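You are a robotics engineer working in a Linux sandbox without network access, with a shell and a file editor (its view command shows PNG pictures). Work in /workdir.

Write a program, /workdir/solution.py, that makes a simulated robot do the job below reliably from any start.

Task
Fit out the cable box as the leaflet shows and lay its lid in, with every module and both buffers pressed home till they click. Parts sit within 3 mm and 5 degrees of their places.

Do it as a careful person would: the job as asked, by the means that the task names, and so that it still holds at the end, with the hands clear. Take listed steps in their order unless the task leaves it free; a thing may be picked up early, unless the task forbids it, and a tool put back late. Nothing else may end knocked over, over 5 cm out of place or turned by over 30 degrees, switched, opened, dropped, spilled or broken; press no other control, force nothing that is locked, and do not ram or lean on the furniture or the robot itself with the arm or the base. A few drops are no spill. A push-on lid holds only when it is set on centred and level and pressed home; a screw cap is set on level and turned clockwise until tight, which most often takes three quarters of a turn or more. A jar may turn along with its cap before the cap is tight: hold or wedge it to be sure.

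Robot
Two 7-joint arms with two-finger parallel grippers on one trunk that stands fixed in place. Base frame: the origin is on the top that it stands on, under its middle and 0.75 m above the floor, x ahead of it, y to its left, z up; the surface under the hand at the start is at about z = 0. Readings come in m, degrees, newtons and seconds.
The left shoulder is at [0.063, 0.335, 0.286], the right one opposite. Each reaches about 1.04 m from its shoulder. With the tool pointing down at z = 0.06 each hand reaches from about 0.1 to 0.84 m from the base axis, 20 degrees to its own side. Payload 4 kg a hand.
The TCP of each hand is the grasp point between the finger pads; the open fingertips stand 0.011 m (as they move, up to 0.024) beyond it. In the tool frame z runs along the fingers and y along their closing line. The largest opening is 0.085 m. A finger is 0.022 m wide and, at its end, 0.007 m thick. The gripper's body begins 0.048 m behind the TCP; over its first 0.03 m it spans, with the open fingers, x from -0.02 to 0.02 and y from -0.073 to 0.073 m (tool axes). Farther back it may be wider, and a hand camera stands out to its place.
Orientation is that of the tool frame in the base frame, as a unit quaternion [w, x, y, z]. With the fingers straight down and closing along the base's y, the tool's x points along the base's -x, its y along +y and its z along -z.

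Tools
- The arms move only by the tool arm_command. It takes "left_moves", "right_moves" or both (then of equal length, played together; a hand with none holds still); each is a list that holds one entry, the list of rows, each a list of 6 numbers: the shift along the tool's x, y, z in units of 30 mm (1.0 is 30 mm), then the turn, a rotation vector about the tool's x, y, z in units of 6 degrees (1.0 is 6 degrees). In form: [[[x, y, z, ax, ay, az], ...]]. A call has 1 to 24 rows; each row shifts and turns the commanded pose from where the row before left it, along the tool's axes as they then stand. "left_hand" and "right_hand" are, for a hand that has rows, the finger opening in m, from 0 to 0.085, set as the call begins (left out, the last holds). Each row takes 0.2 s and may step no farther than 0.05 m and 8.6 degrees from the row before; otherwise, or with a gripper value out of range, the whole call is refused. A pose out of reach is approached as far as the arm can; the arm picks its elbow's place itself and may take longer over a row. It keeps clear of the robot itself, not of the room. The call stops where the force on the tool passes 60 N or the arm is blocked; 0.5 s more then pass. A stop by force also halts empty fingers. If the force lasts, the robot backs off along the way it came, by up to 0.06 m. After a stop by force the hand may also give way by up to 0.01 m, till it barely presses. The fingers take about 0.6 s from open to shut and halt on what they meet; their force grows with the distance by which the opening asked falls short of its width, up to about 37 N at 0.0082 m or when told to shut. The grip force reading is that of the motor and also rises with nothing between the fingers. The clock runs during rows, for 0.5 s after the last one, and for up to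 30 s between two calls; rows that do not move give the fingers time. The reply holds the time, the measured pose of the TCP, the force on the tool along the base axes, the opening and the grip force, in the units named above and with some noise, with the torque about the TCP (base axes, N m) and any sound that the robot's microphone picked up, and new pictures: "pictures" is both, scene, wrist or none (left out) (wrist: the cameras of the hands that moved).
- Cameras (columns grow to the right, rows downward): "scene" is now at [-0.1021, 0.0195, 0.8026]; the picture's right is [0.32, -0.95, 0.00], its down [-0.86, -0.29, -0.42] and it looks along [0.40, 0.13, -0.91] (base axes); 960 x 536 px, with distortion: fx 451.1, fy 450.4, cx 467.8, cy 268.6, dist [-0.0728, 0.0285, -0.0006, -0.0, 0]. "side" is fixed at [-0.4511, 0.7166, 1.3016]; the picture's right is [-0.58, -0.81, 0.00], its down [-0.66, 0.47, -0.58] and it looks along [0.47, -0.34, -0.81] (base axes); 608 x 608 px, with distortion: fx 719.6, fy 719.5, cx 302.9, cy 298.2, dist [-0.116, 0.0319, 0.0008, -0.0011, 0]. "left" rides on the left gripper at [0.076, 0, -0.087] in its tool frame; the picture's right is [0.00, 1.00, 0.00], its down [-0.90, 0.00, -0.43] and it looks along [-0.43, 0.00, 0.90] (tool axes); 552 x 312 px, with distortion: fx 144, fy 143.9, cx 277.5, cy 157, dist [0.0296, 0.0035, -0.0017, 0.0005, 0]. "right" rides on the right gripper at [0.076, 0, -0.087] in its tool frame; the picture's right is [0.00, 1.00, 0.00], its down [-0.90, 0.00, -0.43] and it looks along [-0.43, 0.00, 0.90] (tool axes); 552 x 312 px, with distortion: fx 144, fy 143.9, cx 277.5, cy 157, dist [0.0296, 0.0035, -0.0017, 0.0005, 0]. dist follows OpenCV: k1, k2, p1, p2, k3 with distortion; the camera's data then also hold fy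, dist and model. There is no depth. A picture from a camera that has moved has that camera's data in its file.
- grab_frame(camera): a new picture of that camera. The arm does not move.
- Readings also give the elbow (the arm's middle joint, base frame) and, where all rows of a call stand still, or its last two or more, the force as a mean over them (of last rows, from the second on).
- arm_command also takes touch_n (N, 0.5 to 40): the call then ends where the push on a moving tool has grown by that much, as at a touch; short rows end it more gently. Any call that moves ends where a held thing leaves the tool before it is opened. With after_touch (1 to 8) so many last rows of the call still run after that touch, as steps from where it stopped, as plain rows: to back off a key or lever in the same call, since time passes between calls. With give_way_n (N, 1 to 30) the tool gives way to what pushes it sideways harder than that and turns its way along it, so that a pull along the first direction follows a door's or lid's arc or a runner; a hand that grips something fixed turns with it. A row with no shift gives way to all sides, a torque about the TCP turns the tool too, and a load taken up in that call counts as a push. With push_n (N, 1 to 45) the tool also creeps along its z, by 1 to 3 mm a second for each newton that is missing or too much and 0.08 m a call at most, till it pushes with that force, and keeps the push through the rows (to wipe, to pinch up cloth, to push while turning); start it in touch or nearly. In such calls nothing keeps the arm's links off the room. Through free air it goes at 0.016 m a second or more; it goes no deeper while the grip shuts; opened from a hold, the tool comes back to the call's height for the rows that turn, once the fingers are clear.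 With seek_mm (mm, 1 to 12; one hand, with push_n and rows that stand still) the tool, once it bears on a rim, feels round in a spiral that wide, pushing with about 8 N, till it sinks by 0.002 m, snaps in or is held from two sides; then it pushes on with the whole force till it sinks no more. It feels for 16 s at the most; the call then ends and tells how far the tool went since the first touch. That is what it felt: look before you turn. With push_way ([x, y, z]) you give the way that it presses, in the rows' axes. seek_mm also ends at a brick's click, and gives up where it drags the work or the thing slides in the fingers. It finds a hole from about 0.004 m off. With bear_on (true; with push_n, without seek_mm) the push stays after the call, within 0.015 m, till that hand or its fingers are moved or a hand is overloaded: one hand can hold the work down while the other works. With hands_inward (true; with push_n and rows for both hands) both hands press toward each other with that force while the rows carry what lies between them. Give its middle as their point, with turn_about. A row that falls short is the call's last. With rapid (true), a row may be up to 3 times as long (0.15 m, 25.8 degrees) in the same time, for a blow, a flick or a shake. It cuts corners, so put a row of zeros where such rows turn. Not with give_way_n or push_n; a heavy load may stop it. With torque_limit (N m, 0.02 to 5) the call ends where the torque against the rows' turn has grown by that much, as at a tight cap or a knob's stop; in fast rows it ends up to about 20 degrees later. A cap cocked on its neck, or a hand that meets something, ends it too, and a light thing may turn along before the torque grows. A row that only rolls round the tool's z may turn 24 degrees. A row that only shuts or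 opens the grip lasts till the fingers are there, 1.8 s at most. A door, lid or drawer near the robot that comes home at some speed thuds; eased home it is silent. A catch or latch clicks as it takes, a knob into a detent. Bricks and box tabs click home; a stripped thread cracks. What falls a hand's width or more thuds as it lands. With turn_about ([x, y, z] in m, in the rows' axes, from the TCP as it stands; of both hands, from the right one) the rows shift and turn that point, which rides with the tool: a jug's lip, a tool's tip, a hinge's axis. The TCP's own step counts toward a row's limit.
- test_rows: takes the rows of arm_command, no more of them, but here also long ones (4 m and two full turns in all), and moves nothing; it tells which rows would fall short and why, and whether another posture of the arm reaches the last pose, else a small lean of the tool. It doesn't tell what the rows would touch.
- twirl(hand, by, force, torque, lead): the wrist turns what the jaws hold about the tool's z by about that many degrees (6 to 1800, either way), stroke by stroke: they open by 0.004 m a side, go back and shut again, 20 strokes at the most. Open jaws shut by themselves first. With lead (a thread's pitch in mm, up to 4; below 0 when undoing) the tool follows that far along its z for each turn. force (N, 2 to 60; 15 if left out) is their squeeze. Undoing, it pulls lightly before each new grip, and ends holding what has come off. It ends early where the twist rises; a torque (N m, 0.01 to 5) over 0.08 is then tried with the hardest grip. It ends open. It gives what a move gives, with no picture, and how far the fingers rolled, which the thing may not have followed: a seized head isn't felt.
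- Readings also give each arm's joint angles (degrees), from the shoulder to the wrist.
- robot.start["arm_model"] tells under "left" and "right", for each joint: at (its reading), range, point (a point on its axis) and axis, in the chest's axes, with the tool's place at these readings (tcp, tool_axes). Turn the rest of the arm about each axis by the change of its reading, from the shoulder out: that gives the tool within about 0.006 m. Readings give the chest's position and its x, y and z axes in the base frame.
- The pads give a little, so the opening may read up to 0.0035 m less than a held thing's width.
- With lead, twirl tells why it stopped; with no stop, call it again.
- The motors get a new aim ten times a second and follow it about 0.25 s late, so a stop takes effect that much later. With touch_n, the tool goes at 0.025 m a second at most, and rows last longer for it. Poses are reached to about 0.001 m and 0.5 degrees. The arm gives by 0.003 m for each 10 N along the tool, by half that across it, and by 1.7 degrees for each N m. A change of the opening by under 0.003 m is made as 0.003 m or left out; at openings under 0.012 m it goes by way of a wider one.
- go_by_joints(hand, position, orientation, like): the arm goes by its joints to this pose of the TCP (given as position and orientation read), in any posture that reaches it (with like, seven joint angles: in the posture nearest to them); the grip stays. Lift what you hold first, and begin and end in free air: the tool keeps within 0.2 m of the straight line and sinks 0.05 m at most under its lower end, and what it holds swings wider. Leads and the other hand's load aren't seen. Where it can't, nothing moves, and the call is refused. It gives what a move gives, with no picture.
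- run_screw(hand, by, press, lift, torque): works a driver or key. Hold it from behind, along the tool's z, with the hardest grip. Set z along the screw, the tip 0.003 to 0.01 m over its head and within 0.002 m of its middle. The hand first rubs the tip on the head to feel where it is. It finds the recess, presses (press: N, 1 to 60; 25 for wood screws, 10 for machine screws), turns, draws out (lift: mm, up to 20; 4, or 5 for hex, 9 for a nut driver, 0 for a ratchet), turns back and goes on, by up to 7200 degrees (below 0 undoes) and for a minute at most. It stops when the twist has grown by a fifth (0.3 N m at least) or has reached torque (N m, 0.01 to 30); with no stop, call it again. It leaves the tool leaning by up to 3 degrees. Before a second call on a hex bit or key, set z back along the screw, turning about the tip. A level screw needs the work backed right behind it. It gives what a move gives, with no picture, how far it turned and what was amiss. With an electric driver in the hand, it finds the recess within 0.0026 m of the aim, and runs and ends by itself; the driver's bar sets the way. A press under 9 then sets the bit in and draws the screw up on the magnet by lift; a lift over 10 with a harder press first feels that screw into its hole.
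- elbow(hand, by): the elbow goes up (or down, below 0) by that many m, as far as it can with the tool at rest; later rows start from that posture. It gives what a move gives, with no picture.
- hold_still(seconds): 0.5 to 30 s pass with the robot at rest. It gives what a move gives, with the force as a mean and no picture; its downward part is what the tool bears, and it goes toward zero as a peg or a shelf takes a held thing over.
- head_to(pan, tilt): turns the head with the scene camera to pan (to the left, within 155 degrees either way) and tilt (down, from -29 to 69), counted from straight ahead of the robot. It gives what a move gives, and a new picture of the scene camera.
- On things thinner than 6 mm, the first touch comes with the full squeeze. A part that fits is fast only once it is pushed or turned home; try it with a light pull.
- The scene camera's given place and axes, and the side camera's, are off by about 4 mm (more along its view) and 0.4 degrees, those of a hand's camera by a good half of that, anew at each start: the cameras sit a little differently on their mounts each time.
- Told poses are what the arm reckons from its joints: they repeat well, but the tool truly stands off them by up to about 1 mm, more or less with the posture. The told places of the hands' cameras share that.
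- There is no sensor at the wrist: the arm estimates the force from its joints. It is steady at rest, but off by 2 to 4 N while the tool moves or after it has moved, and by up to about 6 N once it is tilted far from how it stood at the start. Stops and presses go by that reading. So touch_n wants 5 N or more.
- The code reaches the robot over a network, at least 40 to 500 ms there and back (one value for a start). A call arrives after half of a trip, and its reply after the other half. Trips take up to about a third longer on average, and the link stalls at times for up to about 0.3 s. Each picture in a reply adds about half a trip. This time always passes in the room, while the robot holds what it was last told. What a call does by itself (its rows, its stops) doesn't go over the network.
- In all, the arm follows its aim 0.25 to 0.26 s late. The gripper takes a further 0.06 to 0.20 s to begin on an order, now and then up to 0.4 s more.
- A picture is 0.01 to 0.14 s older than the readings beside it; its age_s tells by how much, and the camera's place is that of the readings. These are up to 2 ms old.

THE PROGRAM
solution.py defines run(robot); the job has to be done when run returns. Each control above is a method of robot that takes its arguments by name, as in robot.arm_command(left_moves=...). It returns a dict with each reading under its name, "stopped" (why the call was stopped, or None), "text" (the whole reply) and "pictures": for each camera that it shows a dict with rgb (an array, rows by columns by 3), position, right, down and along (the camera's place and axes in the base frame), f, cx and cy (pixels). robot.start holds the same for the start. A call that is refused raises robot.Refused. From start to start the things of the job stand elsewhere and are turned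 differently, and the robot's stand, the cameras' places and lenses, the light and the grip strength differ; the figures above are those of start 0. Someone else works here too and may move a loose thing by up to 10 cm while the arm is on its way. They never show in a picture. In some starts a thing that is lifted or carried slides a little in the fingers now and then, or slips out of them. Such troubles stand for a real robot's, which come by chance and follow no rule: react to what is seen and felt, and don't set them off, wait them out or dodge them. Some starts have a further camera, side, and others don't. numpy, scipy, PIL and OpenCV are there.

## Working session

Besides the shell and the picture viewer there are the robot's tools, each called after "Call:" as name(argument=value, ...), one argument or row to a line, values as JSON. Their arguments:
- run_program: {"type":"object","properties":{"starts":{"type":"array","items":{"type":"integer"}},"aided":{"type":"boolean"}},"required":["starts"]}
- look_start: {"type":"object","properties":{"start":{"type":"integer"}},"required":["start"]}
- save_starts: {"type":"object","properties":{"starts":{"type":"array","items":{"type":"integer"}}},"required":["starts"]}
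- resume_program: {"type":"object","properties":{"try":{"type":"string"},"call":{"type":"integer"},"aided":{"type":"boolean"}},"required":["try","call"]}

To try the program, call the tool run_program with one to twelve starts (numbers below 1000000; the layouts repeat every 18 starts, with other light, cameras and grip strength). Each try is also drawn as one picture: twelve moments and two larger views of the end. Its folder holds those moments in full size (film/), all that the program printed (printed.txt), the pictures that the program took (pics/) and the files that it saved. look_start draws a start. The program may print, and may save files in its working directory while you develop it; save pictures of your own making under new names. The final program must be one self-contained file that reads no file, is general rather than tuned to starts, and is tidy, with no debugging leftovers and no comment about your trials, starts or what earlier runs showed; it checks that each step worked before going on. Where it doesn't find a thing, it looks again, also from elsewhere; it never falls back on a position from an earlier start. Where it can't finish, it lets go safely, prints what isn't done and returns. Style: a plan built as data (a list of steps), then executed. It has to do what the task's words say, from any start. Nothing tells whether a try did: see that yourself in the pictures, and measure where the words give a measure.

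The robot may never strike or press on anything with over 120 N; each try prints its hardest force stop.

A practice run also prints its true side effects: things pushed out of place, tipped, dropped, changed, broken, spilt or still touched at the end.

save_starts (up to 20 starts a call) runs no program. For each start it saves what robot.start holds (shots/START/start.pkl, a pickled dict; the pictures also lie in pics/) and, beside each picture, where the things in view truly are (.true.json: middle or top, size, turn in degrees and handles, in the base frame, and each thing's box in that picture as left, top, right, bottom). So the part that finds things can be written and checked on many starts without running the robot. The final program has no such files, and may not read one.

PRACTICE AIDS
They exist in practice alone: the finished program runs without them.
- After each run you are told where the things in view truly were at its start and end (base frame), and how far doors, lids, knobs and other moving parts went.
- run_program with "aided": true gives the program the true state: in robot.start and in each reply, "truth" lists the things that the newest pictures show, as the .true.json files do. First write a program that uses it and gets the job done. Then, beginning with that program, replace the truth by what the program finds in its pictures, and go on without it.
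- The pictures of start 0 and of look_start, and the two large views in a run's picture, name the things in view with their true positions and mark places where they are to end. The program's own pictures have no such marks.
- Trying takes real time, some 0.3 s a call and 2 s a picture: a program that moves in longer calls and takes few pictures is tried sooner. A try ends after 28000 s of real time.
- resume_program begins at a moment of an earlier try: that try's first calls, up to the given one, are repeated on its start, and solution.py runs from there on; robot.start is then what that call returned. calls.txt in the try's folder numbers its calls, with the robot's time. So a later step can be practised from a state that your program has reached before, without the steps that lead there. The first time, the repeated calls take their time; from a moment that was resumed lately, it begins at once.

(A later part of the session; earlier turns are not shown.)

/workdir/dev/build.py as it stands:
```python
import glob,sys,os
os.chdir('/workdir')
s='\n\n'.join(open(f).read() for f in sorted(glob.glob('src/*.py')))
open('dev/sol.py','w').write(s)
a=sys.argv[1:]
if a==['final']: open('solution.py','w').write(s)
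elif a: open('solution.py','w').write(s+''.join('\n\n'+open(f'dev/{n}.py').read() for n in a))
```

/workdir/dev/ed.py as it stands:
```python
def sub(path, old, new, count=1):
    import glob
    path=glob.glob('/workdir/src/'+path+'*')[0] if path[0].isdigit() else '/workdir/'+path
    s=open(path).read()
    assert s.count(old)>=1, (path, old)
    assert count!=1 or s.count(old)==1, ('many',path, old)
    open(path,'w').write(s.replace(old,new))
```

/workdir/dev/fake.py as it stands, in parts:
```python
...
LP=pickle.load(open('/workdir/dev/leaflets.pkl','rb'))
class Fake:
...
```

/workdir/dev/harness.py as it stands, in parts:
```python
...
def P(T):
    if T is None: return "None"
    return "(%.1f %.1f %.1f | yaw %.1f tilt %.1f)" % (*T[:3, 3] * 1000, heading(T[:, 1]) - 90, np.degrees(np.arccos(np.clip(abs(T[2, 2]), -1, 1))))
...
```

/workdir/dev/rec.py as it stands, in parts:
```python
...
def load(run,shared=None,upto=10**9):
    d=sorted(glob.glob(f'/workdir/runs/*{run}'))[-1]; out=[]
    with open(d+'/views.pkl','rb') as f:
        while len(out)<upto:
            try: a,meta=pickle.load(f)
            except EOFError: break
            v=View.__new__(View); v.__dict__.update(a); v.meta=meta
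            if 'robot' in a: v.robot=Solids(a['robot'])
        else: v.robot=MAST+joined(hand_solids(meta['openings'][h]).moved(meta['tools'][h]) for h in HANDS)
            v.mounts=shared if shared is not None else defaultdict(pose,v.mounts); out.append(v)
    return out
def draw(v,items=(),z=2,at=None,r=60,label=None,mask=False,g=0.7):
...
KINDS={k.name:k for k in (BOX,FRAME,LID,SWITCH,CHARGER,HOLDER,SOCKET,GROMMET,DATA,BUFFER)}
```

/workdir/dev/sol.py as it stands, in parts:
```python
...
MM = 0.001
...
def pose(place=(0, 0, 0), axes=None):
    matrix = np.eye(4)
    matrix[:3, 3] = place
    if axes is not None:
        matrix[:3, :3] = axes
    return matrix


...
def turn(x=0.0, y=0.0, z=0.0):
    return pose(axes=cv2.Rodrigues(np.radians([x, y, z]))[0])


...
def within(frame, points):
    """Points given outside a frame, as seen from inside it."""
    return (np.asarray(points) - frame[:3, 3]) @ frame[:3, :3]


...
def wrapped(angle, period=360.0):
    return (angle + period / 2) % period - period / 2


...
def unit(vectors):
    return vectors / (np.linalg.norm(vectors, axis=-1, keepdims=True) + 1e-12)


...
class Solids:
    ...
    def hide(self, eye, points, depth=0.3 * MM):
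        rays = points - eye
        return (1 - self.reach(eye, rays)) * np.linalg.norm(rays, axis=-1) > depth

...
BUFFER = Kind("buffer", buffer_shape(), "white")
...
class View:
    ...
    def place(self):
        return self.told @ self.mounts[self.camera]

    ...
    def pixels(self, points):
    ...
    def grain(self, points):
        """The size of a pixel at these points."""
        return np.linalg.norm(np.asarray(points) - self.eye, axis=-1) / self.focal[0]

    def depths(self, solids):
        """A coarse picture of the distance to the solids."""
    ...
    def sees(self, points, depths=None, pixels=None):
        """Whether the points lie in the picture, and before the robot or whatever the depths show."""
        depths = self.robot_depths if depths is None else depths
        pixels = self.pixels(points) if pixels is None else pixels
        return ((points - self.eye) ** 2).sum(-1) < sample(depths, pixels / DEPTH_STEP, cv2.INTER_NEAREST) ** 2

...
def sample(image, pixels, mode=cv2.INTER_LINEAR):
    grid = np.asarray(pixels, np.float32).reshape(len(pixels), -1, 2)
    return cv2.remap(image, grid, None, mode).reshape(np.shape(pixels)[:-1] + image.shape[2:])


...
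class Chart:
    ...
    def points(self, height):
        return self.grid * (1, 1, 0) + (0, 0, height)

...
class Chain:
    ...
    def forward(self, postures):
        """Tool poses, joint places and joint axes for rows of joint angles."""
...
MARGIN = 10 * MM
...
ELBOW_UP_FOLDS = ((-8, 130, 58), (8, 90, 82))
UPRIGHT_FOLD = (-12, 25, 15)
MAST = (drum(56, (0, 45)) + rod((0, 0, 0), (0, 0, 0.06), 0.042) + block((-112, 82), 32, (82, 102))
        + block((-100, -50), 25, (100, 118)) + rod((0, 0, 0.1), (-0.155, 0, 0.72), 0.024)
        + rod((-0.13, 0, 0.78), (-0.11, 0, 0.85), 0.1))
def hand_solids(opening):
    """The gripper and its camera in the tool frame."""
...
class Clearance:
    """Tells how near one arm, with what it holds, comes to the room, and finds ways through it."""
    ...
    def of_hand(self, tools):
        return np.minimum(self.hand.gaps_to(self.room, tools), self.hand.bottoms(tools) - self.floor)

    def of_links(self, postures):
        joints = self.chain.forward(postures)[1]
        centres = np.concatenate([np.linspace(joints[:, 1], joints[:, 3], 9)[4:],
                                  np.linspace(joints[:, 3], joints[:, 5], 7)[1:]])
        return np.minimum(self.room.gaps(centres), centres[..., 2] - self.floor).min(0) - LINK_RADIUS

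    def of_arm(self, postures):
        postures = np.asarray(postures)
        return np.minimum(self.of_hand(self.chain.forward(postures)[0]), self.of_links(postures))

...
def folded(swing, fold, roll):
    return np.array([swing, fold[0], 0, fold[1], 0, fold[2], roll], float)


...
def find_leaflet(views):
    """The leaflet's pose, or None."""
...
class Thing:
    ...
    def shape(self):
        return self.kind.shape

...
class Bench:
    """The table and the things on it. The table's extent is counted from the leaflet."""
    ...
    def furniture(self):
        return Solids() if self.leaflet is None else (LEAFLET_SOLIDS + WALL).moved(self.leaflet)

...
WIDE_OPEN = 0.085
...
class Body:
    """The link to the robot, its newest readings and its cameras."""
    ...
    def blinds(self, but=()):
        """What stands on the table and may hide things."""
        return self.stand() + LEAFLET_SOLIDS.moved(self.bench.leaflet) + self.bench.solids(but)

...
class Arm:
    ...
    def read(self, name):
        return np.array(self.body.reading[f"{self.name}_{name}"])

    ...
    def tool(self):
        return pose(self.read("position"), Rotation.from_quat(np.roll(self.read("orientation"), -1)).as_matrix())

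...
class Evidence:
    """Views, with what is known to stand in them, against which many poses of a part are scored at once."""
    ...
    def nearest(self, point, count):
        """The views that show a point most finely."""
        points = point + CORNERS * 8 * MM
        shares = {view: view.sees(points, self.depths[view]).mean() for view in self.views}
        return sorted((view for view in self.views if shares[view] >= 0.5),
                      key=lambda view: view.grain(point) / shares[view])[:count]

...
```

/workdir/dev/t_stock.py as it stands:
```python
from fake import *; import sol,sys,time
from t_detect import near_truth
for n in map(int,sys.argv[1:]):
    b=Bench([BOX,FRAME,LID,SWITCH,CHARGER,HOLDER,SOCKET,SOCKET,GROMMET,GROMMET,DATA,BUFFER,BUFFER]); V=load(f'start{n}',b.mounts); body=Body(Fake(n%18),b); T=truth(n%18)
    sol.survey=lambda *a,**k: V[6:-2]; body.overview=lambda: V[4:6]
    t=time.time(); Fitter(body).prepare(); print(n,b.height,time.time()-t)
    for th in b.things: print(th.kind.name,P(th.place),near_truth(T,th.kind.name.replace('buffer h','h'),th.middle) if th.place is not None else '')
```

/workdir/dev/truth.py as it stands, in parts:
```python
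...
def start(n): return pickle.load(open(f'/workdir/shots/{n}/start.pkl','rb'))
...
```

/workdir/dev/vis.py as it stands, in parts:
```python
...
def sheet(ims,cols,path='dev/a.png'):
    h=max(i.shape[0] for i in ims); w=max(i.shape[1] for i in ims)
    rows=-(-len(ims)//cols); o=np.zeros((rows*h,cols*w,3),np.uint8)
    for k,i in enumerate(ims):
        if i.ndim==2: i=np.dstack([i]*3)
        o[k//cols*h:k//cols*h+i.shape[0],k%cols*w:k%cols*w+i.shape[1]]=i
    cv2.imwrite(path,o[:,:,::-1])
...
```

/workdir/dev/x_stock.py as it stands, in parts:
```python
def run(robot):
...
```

```bash
cd /workdir/dev && sed -i 's/^        else: v.robot=MAST/            else: v.robot=MAST/' rec.py && python t_stock.py 111 112
```

```text
111 -0.007623714094078235 24.98341727256775
box (202.9 -135.4 -7.6 | yaw -45.8 tilt 0.0) [0, 0, 1] yaw -46.0
frame (223.2 107.9 -7.6 | yaw -53.6 tilt 0.0) [0, 0, 1] yaw -54.0
lid (436.7 -168.6 -7.6 | yaw -49.8 tilt 0.0) [0, -2, 1] yaw -50.0
switch (408.7 -421.9 -7.6 | yaw -3.3 tilt 0.0) [0, -1, 2] yaw 176.0
charger (134.0 -264.5 -7.6 | yaw -134.0 tilt 0.0) [-1, 0, 2] yaw -134.0
buffer holder (68.2 97.1 -7.6 | yaw 130.3 tilt 0.0) [0, 0, 1] yaw -50.0
socket (336.9 -322.6 -7.6 | yaw 15.9 tilt 0.0) [-1, -1, 2] yaw -164.0
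socket (215.6 -474.6 -7.6 | yaw -157.9 tilt 0.0) [-1, -1, 2] yaw 23.0
grommet (63.9 -226.0 -7.6 | yaw -147.5 tilt 0.0) [-1, 0, 1] yaw -147.0
grommet (9.7 -113.4 -7.6 | yaw -96.3 tilt 0.0) [0, 0, 1] yaw -96.0
data module (188.1 -352.1 -7.6 | yaw -54.1 tilt 0.0) [-1, 0, 2] yaw -54.0
buffer None 
buffer None 
112 -0.008480145488152298 22.654058933258057
box (214.3 -391.7 -8.5 | yaw -134.4 tilt 0.0) [0, 0, 1] yaw -134.0
frame (221.8 43.6 -8.5 | yaw -49.3 tilt 0.0) [0, 0, 1] yaw -49.0
lid (488.1 -227.3 -8.5 | yaw -50.2 tilt 0.0) [0, 0, 1] yaw -50.0
switch (421.0 -386.4 -8.5 | yaw 89.7 tilt 0.0) [0, 1, 0] yaw 90.0
charger (138.1 -191.9 -8.5 | yaw -152.1 tilt 0.0) [0, 0, 0] yaw 28.0
buffer holder (100.1 21.3 -8.5 | yaw 130.0 tilt 0.0) 
socket (432.3 -526.5 -8.5 | yaw 26.4 tilt 0.0) [0, 0, 0] yaw -153.0
socket (570.6 -588.8 -8.5 | yaw -47.4 tilt 0.0) [0, 0, 0] yaw -47.0
grommet (-123.0 12.8 -8.5 | yaw 177.5 tilt 0.0) [0, 0, 1] yaw 178.0
grommet (-249.4 -48.7 -8.5 | yaw -89.8 tilt 0.0) [0, -1, 1] yaw 90.0
data module (498.2 -464.1 -8.5 | yaw -39.8 tilt 0.0) [0, 0, 0] yaw -40.0
buffer None 
buffer None 
```

```bash
cd /workdir/dev && python -c "
import resource,runpy,sys,io,contextlib
sys.argv=['x','111']
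with contextlib.redirect_stdout(io.StringIO()): runpy.run_path('t_stock.py')
print(resource.getrusage(0).ru_maxrss/1e3)"; free -m
```

```text
277.076
               total        used        free      shared  buff/cache   available
Mem:            3984         368        3535          13         300        3616
Swap:              0           0           0
```

Call:
run_program(
  starts=[127,134,136,139,142,130],
)

```text
start 127: the program ran to its end; ended at 334 s after 116 calls; force stops 0; side effects: none; picture: runs/015_start127/film.png
truly, at the start (base frame, m): 
truly, at the end (base frame, m): cable box middle [0.23, -0.221, 0.025], turned -95.0 degrees; cord grommet middle [0.104, 0.175, 0.011], turned -72.0 degrees; cord grommet middle [0.195, 0.012, 0.011], turned 9.0 degrees; flap frame middle [0.398, -0.036, 0.007], turned -95.0 degrees; flap lid middle [0.351, -0.457, 0.005], turned -96.0 degrees; switch module middle [0.166, -0.432, 0.013], turned 45.0 degrees; socket module middle [0.084, -0.086, 0.013], turned 29.0 degrees; charger module middle [0.1, -0.223, 0.013], turned -88.0 degrees; data module middle [0.071, -0.693, 0.013], turned -152.0 degrees; lid buffer middle [0.261, 0.128, 0.003], turned 140.0 degrees; lid buffer middle [0.223, 0.17, 0.003], turned -131.0 degrees
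missing ['buffer'] h -0.0036078071598130354

start 134: the program ran to its end; ended at 377 s after 129 calls; force stops 0; side effects: none; picture: runs/015_start134/film.png
truly, at the start (base frame, m): 
truly, at the end (base frame, m): cable box middle [0.292, -0.133, 0.025], turned -89.0 degrees; cord grommet middle [0.148, -0.048, 0.011], turned -158.0 degrees; cord grommet middle [0.202, 0.415, 0.011], turned 97.0 degrees; flap frame middle [0.431, 0.088, 0.007], turned -84.0 degrees; flap lid middle [0.472, -0.332, 0.005], turned -89.0 degrees; switch module middle [0.239, -0.391, 0.013], turned 139.0 degrees; socket module middle [0.162, -0.21, 0.013], turned -90.0 degrees; socket module middle [0.145, -0.318, 0.013], turned 107.0 degrees; charger module middle [0.365, -0.339, 0.013], turned 105.0 degrees; data module middle [0.317, -0.497, 0.013], turned -149.0 degrees; lid buffer middle [0.176, -0.14, 0.002], turned 120.0 degrees
missing ['buffer', 'buffer'] h -0.004206793919688777

start 136: the program ran to its end; ended at 289 s after 109 calls; force stops 0; side effects: none; picture: runs/015_start136/film.png
truly, at the start (base frame, m): cable box middle [0.265, -0.203, 0.019], turned -39.0 degrees; cord grommet middle [0.023, -0.254, 0.005], turned -16.0 degrees; cord grommet middle [0.212, -0.354, 0.005], turned -155.0 degrees; flap frame middle [0.207, 0.084, 0.001], turned -41.0 degrees; flap lid middle [0.476, -0.183, -0.001], turned -47.0 degrees; switch module middle [0.301, -0.436, 0.007], turned -135.0 degrees; socket module middle [0.431, -0.334, 0.007], turned -135.0 degrees; socket module middle [0.407, -0.481, 0.007], turned -36.0 degrees; charger module middle [0.255, -0.492, 0.007], turned -42.0 degrees;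 data module middle [0.61, -0.422, 0.007], turned 42.0 degrees; lid buffer middle [0.109, -0.058, -0.003], turned 119.0 degrees; lid buffer middle [0.16, -0.279, -0.003], turned -26.0 degrees; cable box leaflet middle [0.464, 0.108, 0.123], turned -42.0 degrees
truly, at the end (base frame, m): cable box middle [0.265, -0.203, 0.019], turned -39.0 degrees; cord grommet middle [0.023, -0.254, 0.005], turned -16.0 degrees; cord grommet middle [0.212, -0.354, 0.005], turned -155.0 degrees; flap frame middle [0.207, 0.084, 0.001], turned -41.0 degrees; flap lid middle [0.476, -0.183, -0.001], turned -47.0 degrees; switch module middle [0.301, -0.436, 0.007], turned -135.0 degrees; socket module middle [0.431, -0.334, 0.007], turned -135.0 degrees; socket module middle [0.407, -0.481, 0.007], turned -36.0 degrees; charger module middle [0.255, -0.492, 0.007], turned -42.0 degrees; data module middle [0.61, -0.422, 0.007], turned 42.0 degrees; lid buffer middle [0.109, -0.058, -0.003], turned 119.0 degrees; lid buffer middle [0.16, -0.279, -0.003], turned -26.0 degrees
missing ['buffer', 'buffer'] h -0.009748373030734073

start 139: the program crashed; ended at 7 s after 2 calls; force stops 0; side effects: none; picture: runs/015_start139/film.png
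truly, at the start (base frame, m): 
truly, at the end (base frame, m): cable box middle [0.416, -0.233, 0.027], turned -95.0 degrees; cord grommet middle [-0.067, -0.25, 0.013], turned -93.0 degrees; cord grommet middle [0.017, -0.118, 0.013], turned 56.0 degrees; flap frame middle [0.267, 0.095, 0.009], turned -8.0 degrees; flap lid middle [0.678, 0.064, 0.007], turned -5.0 degrees; switch module middle [0.667, -0.309, 0.015], turned 12.0 degrees; socket module middle [0.768, -0.177, 0.015], turned 163.0 degrees; socket module middle [0.616, -0.094, 0.015], turned 29.0 degrees; charger module middle [0.887, -0.097, 0.015], turned 78.0 degrees; data module middle [0.726, -0.099, 0.015], turned -9.0 degrees; lid buffer middle [0.266, -0.276, 0.005], turned 71.0 degrees; lid buffer middle [0.102, -0.114, 0.005], turned 124.0 degrees
Traceback (most recent call last):
  File "solution.py", line 1636, in run
    f.prepare()
    ~~~~~~~~~^^
  File "solution.py", line 1554, in prepare
    self.scout.take_stock()
    ~~~~~~~~~~~~~~~~~~~~~^^
  File "solution.py", line 1370, in take_stock
    self.find_table()
    ~~~~~~~~~~~~~~~^^
  File "solution.py", line 1396, in find_table
    arm.park()
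    ~~~~~~~~^^
  File "solution.py", line 1089, in park
    self.follow(self.parking())
    ~~~~~~~~~~~^^^^^^^^^^^^^^^^
  File "solution.py", line 1099, in follow
    self.hop(start, end)
    ~~~~~~~~^^^^^^^^^^^^
  File "solution.py", line 1108, in hop
    self.hop((start + end) / 2, end)
    ~~~~~~~~^^^^^^^^^^^^^^^^^^^^^^^^
  File "solution.py", line 1114, in hop
    raise Trouble(f"the {self.name} arm was stopped on its way: {reply['stopped']}")
<run_path>.Trouble: the left arm was stopped on its way: stopped (left hand): the arm was blocked (upper arm on something outside); the commanded pose is now the measured one

start 142: the program ran to its end; ended at 279 s after 111 calls; force stops 0; side effects: none; picture: runs/015_start142/film.png
truly, at the start (base frame, m): 
truly, at the end (base frame, m): cable box middle [0.306, 0.108, 0.028], turned -98.0 degrees; cord grommet middle [0.279, 0.478, 0.014], turned 117.0 degrees; cord grommet middle [0.228, 0.514, 0.014], turned 42.0 degrees; flap frame middle [0.487, 0.297, 0.01], turned -97.0 degrees; flap lid middle [0.452, -0.091, 0.008], turned -94.0 degrees; switch module middle [0.074, -0.149, 0.016], turned -138.0 degrees; socket module middle [0.112, -0.251, 0.016], turned 174.0 degrees; socket module middle [0.113, -0.07, 0.016], turned 105.0 degrees; charger module middle [0.322, -0.37, 0.016], turned -16.0 degrees; data module middle [0.186, -0.217, 0.016], turned -117.0 degrees; lid buffer middle [0.244, 0.323, 0.006], turned -131.0 degrees; lid buffer middle [0.265, 0.371, 0.006], turned 71.0 degrees
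missing ['buffer', 'buffer'] h -0.0005364966290529252

start 130: the program ran to its end; ended at 351 s after 132 calls; force stops 0; side effects: none; picture: runs/015_start130/film.png
truly, at the start (base frame, m): cable box middle [0.214, -0.392, 0.02], turned -134.0 degrees; cord grommet middle [-0.123, 0.013, 0.006], turned 178.0 degrees; cord grommet middle [-0.249, -0.048, 0.006], turned 90.0 degrees; flap frame middle [0.222, 0.044, 0.002], turned -49.0 degrees; flap lid middle [0.488, -0.227, 0.0], turned -50.0 degrees; switch module middle [0.421, -0.387, 0.008], turned 90.0 degrees; socket module middle [0.571, -0.589, 0.008], turned -47.0 degrees; socket module middle [0.432, -0.526, 0.008], turned -153.0 degrees; charger module middle [0.138, -0.192, 0.008], turned 28.0 degrees; data module middle [0.498, -0.464, 0.008], turned -40.0 degrees; cable box leaflet middle [0.493, 0.044, 0.124], turned -49.0 degrees
truly, at the end (base frame, m): cable box middle [0.214, -0.392, 0.02], turned -134.0 degrees; cord grommet middle [-0.123, 0.013, 0.006], turned 178.0 degrees; cord grommet middle [-0.249, -0.048, 0.006], turned 90.0 degrees; flap frame middle [0.222, 0.044, 0.002], turned -49.0 degrees; flap lid middle [0.488, -0.227, 0.0], turned -50.0 degrees; switch module middle [0.421, -0.387, 0.008], turned 90.0 degrees; socket module middle [0.571, -0.589, 0.008], turned -47.0 degrees; socket module middle [0.432, -0.526, 0.008], turned -153.0 degrees; charger module middle [0.138, -0.192, 0.008], turned 28.0 degrees; data module middle [0.498, -0.464, 0.008], turned -40.0 degrees
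missing ['buffer', 'buffer'] h -0.009218245430824553
```

```bash
cd /workdir && cat runs/015_start139/log.txt | cut -c1-330; cd dev; python -c "
from fake import *
V=load('start139'); print(P(find_leaflet(V)), P(LP[13])); print([P(t) for t in V[0].meta['tools'].values()]); print(start(13)['left_joint angles'])
"; grep -h "note buffer (" ../runs/015_start1{27,34,36}/log.txt | cut -c13-; tail -qn2 ../runs/015_*/log.txt | grep -o "cpu[0-9]*"
```

```text
   view 0 scene
   view 1 right
   view 2 left
   view 3 side
   c1 t4 cpu1 go_ {'hand': 'left', 'like': [21.0, 8.0, -10.0, 54.0, 5.0, 43.0, 114.0]} (612.6 28.1 772.4 | yaw -2.3 tilt 75.4) q [20, 8, -12, 55, 5, 43, 114] F [3.2, -3.4, 2.3] w85.3   
   c2 t7 cpu1 go_ {'hand': 'left', 'like': [21.0, -12.0, 0.0, 25.0, 0.0, 15.0, 90.0]} (205.9 255.2 1265.9 | yaw -110.4 tilt 31.5) q [16, -11, -6, 26, 3, 16, 88] F [2.5, -3.3, 3.8] w85.3  stopped (left hand): the arm was blocked (upper arm on something outside); the commanded pose is now the measured one 
(483.1 265.5 0.0 | yaw -9.0 tilt 0.0) (483.6 261.0 0.0 | yaw -8.0 tilt 0.0)
['(455.7 62.4 248.7 | yaw 0.0 tilt 179.9)', '(509.9 -333.6 247.8 | yaw 0.0 tilt 179.8)']
[24.5, 11.3, -17.0, 86.1, 3.3, 83.1, 138.3]
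 (267.8 121.2 2.1 | yaw -222.4 tilt 90.0) sup 0.77 shown 33 score 0.47 ok
 (220.1 168.4 14.2 | yaw -168.7 tilt 0.0) sup 0.61 shown 18 score 0.40 REJECTED
 (51.5 -479.6 2.1 | yaw -176.2 tilt 90.0) sup 0.40 shown 31 score 0.26 REJECTED
 (114.0 -99.9 14.2 | yaw 16.9 tilt 0.0) sup 0.48 shown 17 score 0.26 REJECTED
 (310.0 -215.3 2.1 | yaw 61.4 tilt 90.0) sup 0.36 shown 20 score 0.19 REJECTED
 (179.2 -149.8 0.0 | yaw -247.3 tilt 90.0) sup 0.77 shown 18 score 0.44 REJECTED
 (285.3 56.6 12.1 | yaw -74.9 tilt 0.0) sup 0.51 shown 16 score 0.34 REJECTED
 (340.6 -513.2 12.1 | yaw -0.8 tilt 0.0) sup 0.45 shown 17 score 0.24 REJECTED
 (-108.4 356.9 0.0 | yaw -224.6 tilt 90.0) sup 0.41 shown 23 score 0.21 REJECTED
 (173.9 -137.9 12.1 | yaw -224.6 tilt 0.0) sup 0.64 shown 17 score 0.41 REJECTED
 (279.3 68.9 0.0 | yaw -60.0 tilt 90.0) sup 0.74 shown 26 score 0.40 REJECTED
 (345.5 -526.7 0.0 | yaw -249.3 tilt 90.0) sup 0.39 shown 20 score 0.28 REJECTED
 (-110.4 353.8 0.0 | yaw -250.8 tilt 90.0) sup 0.36 shown 24 score 0.17 REJECTED
 (153.0 -272.7 -5.3 | yaw -35.8 tilt 90.0) sup 0.73 shown 18 score 0.39 REJECTED
 (108.2 -56.6 6.8 | yaw 83.4 tilt 0.0) sup 0.72 shown 18 score 0.43 REJECTED
 (639.6 -395.3 -5.3 | yaw -130.2 tilt 90.0) sup 0.26 shown 30 score 0.23 REJECTED
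 (57.9 -259.6 -5.3 | yaw -188.4 tilt 90.0) sup 0.35 shown 22 score 0.20 REJECTED
 (160.3 -280.1 6.8 | yaw -224.4 tilt 0.0) sup 0.63 shown 15 score 0.28 REJECTED
 (110.4 -55.6 6.8 | yaw 21.8 tilt 0.0) sup 0.67 shown 18 score 0.36 REJECTED
 (626.9 -407.2 -5.3 | yaw 46.0 tilt 90.0) sup 0.41 shown 30 score 0.26 REJECTED
 (57.2 -259.3 -5.3 | yaw -190.4 tilt 90.0) sup 0.47 shown 24 score 0.24 REJECTED
cpu26
cpu25
cpu25
cpu25
cpu1
cpu1
cpu24
```

View /workdir/runs/015_start139/film.png

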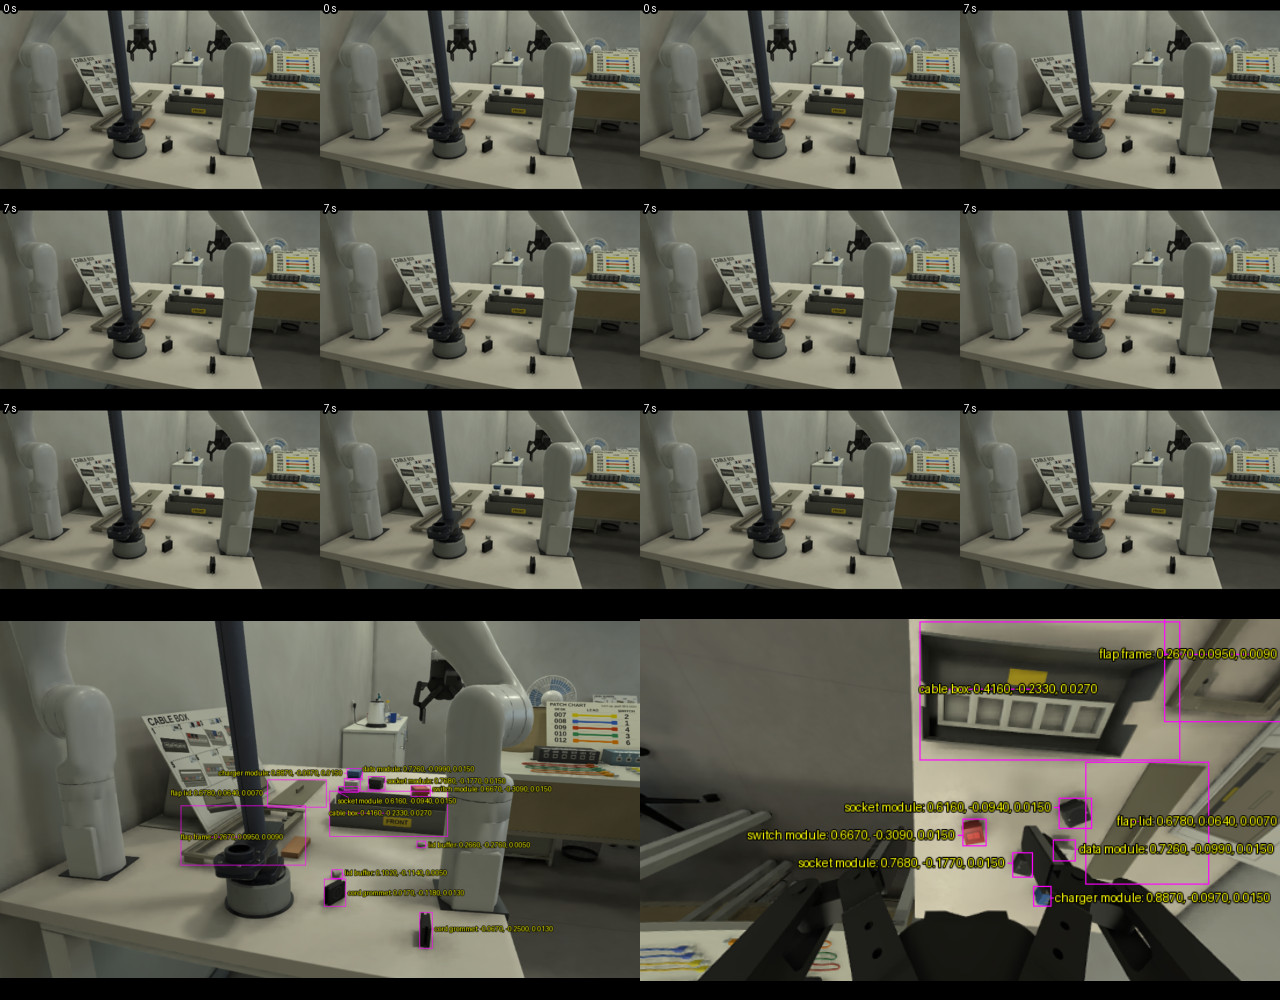

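```bash
cd /workdir && python - <<'EOF'
import sys; sys.path.insert(0,'/workdir/dev')
from ed import sub
sub('45','UPRIGHT_FOLD = (-12, 25, 15)','UPRIGHT_FOLDS = ((-12, 25, 15), (8, 25, 15))')
sub('45','for fold in (*ELBOW_UP_FOLDS, UPRIGHT_FOLD)','for fold in ELBOW_UP_FOLDS + UPRIGHT_FOLDS')
sub('45','''        gaps = self.of_arm(np.linspace(start, end, 3 + int(np.abs(end - start).max() / 2)))
        return gaps.min() > min(MARGIN, gaps[0] - MM, gaps[-1] - MM)
''','''        postures = np.linspace(start, end, 3 + int(np.abs(end - start).max() / 2))
        return all(gaps.min() > min(MARGIN, gaps[0] - MM, max(gaps[-1] - MM, 0))
                   for gaps in (self.of_links(postures), self.of_hand(self.chain.forward(postures)[0])))
''')
sub('55','''        return np.abs(self.read("joint angles")[[1, 3, 5]] - UPRIGHT_FOLD).max() < 12''','''        return self.tool[2, 3] > 1.1''')
sub('55','''        posture = self.read("joint angles")
        return folded(np.clip(posture[0], -150, 150), UPRIGHT_FOLD, np.clip(posture[6], -90, 90))
''','''        """The nearest upright posture that is well clear of the wall."""
        now, bench = self.read("joint angles"), self.body.bench
        postures = np.array([folded(swing, fold, np.clip(now[6], -90, 90))
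                             for fold in UPRIGHT_FOLDS for swing in range(-150, 151, 15)])
        gaps = Clearance(self.chain, MAST + bench.furniture(), bench.floor, hand_solids(WIDE_OPEN)).of_arm(postures)
        return postures[np.argmin(np.abs(postures[:, 0] - now[0]) + 3 * postures[:, 1] - 30 * gaps / MM)]
''')
EOF
python dev/build.py; cd dev; cat > t_buf.py <<'EOF'
from fake import *
B={127:[(261,128,140),(223,170,-131)],134:[(176,-140,120),(285,61,None)],136:[(109,-58,119),(160,-279,-26)],142:[(244,323,-131),(265,371,71)],130:[(-74,-52,80)]}
def stock(n):
    th,m,h,L=pickle.load(open(sorted(glob.glob(f'/workdir/runs/*start{n}'))[-1]+'/stock.pkl','rb'))
    b=Bench([KINDS[k] for k,_ in th]); b.mounts.update(m); b.height=h; b.leaflet=L; b.surveyed=True
    for t,(_,p) in zip(b.things,th): t.place=p
    return b,Body(Fake(n%18),b)
def cases():
    for n in B:
        b,body=stock(n); V=load(f'start{n}',b.mounts)
        for x,y,yaw in B[n]:
            p=np.array([x/1000,y/1000,b.height+.0064])
            vs=sorted([v for v in V if v.sees(p[None])[0] and not body.blinds().hide(v.eye,p[None]+(0,0,.01))[0]],key=lambda v:v.grain(p))
            out=[]
            for v in vs:
                if all(np.linalg.norm(v.eye-w.eye)>.02 for w in out): out.append(v)
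            yield n,b,body,p,yaw,out
if __name__=='__main__':
    print([int((100-within(LP[n],(.063,.335,0))[1]*1000)) for n in range(18)],[int((100-within(LP[n],(.063,-.335,0))[1]*1000)) for n in range(18)])
    ims=[]
    for n,b,body,p,yaw,vs in cases():
        for v in vs[:2]: ims.append(draw(v,at=p,r=18,z=6,g=1,label='%d/%d %.1f n%.0f'%(n,v.number,v.grain(p)*1000,v.noise)))
    vis.sheet(ims,6,'a.png')
EOF
python t_buf.py
```

```text
[567, 646, 228, 271, 230, 288, 203, 265, 618, 664, 190, 300, 211, 85, 685, 237, 717, 202] [602, 599, 734, 701, 669, 728, 693, 721, 699, 699, 688, 740, 732, 748, 591, 711, 624, 716]
```

View /workdir/dev/a.png

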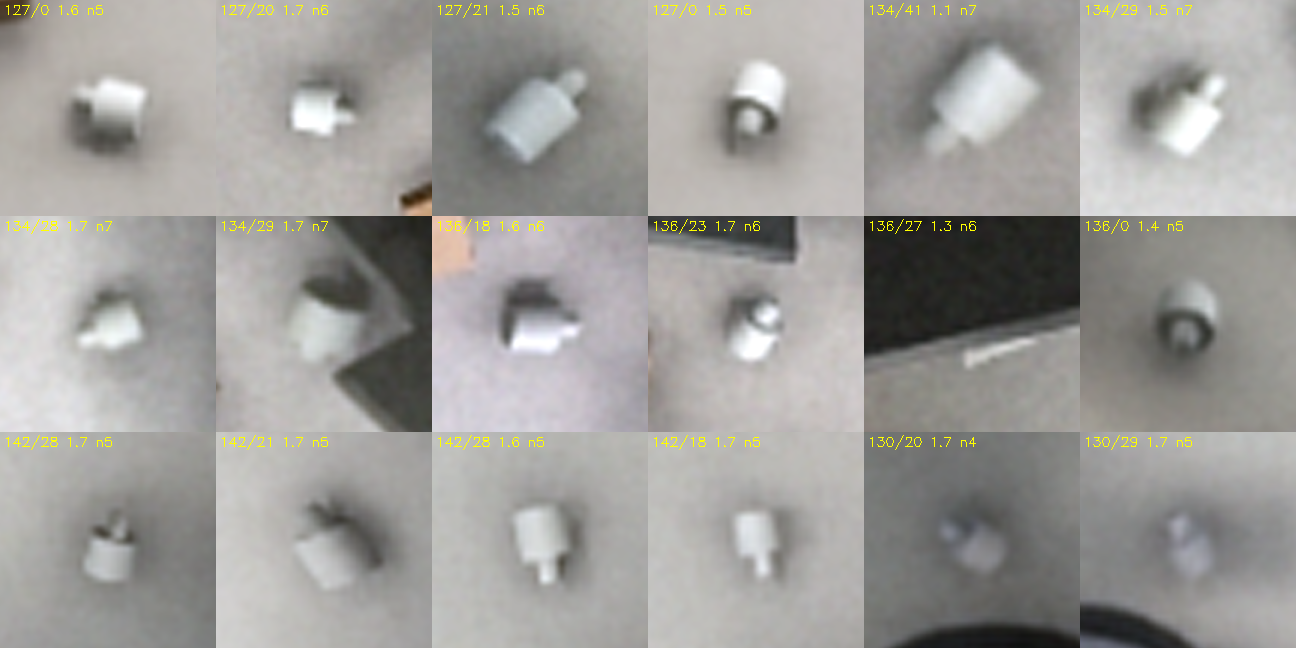

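```bash
cd /workdir/dev; cat > t_buf2.py <<'EOF'
from t_buf import *; import time,sys
def rendered(places, points, sight, floor):
    axes=places[:,None,:3,2].astype('f'); offs=(points.reshape(-1,3)-places[:,None,:3,3]).astype('f'); sight=sight.astype('f')
    rise=(axes@sight)+1e-6; along=(offs*axes).sum(2)
    across=offs-along[...,None]*axes; run=sight-rise[...,None]*axes
    a=(run**2).sum(2)+1e-6; mid=-(across*run).sum(2)/a; miss=(across**2).sum(2)-mid**2*a
    ground=points.reshape(-1,3)+sight*((floor-points.reshape(-1,3)[:,2:])/sight[2])
    head=places[:,:3,3]+places[:,:3,2]*.0115
    d=np.linalg.norm((ground-head[:,None]).astype('f'),axis=2)
    out=np.log(1-AO*np.minimum((.0075/d)**PW,1)); near=np.full(out.shape,np.inf,'f')
    for r,z0,z1 in ((.00275,0,.0063),(.0064,.0063,.018)):
        half=np.sqrt(np.maximum(r*r-miss,0)/a); c=((z0+z1)/2-along)/rise; s=(z1-z0)/2/np.abs(rise)
        enter=np.maximum(mid-half,c-s); hit=(enter<np.minimum(mid+half,c+s))&(enter<near)
        up=np.where(mid-half>c-s,(across[...,2]+enter*run[...,2])/r,-np.sign(rise)*axes[...,2])
        out=np.where(hit,np.log(TOP*(1-SL+SL*np.clip(up,-1,1))),out); near=np.where(hit,enter,near)
    return out.reshape(len(places),*points.shape[:2])
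AO,PW,TOP,SL,HP=0.6,2,1.25,0.4,3
def likeness(E,places,views,centre,tol=0):
    tot=0
    for v in views:
        sight=unit(centre-v.eye); side=unit(np.cross(sight,v.place[:3,1])); s=np.arange(-15,15.1,1)*MM
        pts=centre+s[:,None,None]*side+s[None,:,None]*np.cross(sight,side)
        g=sample(E.tints[v],v.pixels(pts),cv2.INTER_CUBIC).mean(2); w=v.sees(pts,cv2.erode(E.depths[v],np.ones((1,1))))*np.exp(-((s[:,None]**2+s**2)/.014**2)**2)
        T=ndimage.gaussian_filter(rendered(places,pts,sight,E.bench.height),v.grain(centre)/MM*0.95,axes=(1,2))
        hp=lambda x:unit(((x-ndimage.gaussian_filter(x,HP,axes=(-2,-1)))*w).reshape(-1,w.size))
        tot=tot+hp(T)@hp(np.clip(g,np.median(g)-.6,9))[0]
    return tot/len(views)
def best(E,p,vs,rest,yaws=range(0,360,20)):
    rnd=np.random.default_rng(0)
    mk=lambda X:np.array([pose((x,y,E.bench.height))@turn(z=a)@rest for x,y,a in X])
    X=np.array([(p[0]+x*.0025,p[1]+y*.0025,a) for x in(-1,0,1) for y in(-1,0,1) for a in yaws])
    for s in (1.3,.8,.5,.3,0):
        sc=likeness(E,mk(X),vs,p); i=np.argsort(-sc)[:6]; X=X[i]
        if s: X=np.vstack([X,np.repeat(X,8,0)+rnd.normal(size=(48,3))*(s*MM,s*MM,s*7)])
    return sc.max(),X[0]
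if __name__=='__main__':
  for n,b,body,p,yaw,vs in cases():
    E=Evidence(b,vs,body.blinds([t for t in b.things if t.kind is BUFFER])); vs=E.nearest(p,3); t=time.time()
    s,x=best(E,p,vs,BUFFER.shape.rests[0]); s2,x2=best(E,p,vs,BUFFER.shape.rests[0],[x[2]+180]); s3,_=best(E,p,vs,BUFFER.shape.rests[1],[0]); s4,_=best(E,p+(.03,0,0),vs,BUFFER.shape.rests[0])
    print(n,'%.2f flip %.2f up %.2f off %.2f'%(s,s2,s3,s4),((x[:2]-p[:2])*1000).round(1),round(wrapped(x[2])),yaw,'%.1fs'%(time.time()-t))
EOF
python t_buf2.py
```

```text
127 0.88 flip 0.70 up 0.69 off 0.24 [-0.8 -1.5] 139 140 0.5s
127 0.84 flip 0.65 up 0.61 off 0.34 [-0.4 -0.7] -133 -131 0.5s
134 0.90 flip 0.70 up 0.57 off 0.29 [-0.6 -0.2] 122 120 0.5s
134 0.88 flip 0.68 up 0.64 off 0.27 [-0.8 -0.9] -68 None 0.5s
136 0.85 flip 0.67 up 0.43 off 0.33 [-1.7 -0.9] 117 119 0.5s
136 0.76 flip 0.64 up 0.45 off 0.17 [ 0.1 -0.7] -37 -26 0.5s
142 0.73 flip 0.67 up 0.68 off 0.16 [-0.1 -1.8] -132 -131 0.5s
142 0.85 flip 0.65 up 0.68 off 0.25 [-0.7 -1.3] 72 71 0.5s
130 0.88 flip 0.70 up 0.53 off 0.25 [ 0.5 -1. ] 84 80 0.5s
```

```bash
cd /workdir/dev; cat > t_buf3.py <<'EOF'
import t_buf2 as m; from t_buf2 import *
C=[]
for n,b,body,p,yaw,vs in cases():
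    E=Evidence(b,vs,body.blinds([t for t in b.things if t.kind is BUFFER])); vs=E.nearest(p,3); R=BUFFER.shape.rests
    s,x=best(E,p,vs,R[0]); s2,x2=best(E,p,vs,R[0],[x[2]+180]); s3,x3=best(E,p,vs,R[1],[0])
    C.append((E,p,vs,np.array([pose((y[0],y[1],b.height))@turn(z=y[2])@r for y,r in((x,R[0]),(x2,R[0]),(x3,R[1]))])))
out=[]
for m.AO,m.PW,m.TOP,m.SL,m.HP in itertools.product((.3,.45,.6),(1.5,2,3),(.85,1,1.15,1.3),(.2,.3,.4),(2,3)):
    S=np.array([likeness(E,pl,vs,p) for E,p,vs,pl in C]); d=S[:,0]-S[:,1:].max(1)
    out.append((S[:,0].mean(),S[:,0].min(),d.mean(),d.min(),m.AO,m.PW,m.TOP,m.SL,m.HP))
out=np.array(out)
for hp in (2,3):
  o=out[out[:,-1]==hp]
  for k in (0,3): print(o[np.argsort(-o[:,k])[:3]].round(2))
EOF
python t_buf3.py
```

```text
[[0.84 0.75 0.25 0.1  0.3  2.   1.15 0.3  2.  ]
 [0.84 0.74 0.24 0.1  0.45 1.5  1.15 0.4  2.  ]
 [0.84 0.74 0.25 0.09 0.3  2.   1.3  0.4  2.  ]]
[[0.74 0.66 0.21 0.15 0.6  3.   1.   0.3  2.  ]
 [0.73 0.66 0.23 0.15 0.6  3.   1.   0.4  2.  ]
 [0.73 0.67 0.23 0.14 0.45 3.   1.   0.3  2.  ]]
[[0.88 0.78 0.2  0.06 0.3  2.   1.15 0.3  3.  ]
 [0.87 0.78 0.19 0.06 0.45 1.5  1.15 0.4  3.  ]
 [0.87 0.8  0.2  0.08 0.45 2.   1.15 0.4  3.  ]]
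[[0.76 0.71 0.19 0.12 0.6  3.   1.   0.4  3.  ]
 [0.77 0.71 0.19 0.11 0.45 3.   1.   0.3  3.  ]
 [0.71 0.64 0.19 0.11 0.45 3.   1.   0.4  3.  ]]
```

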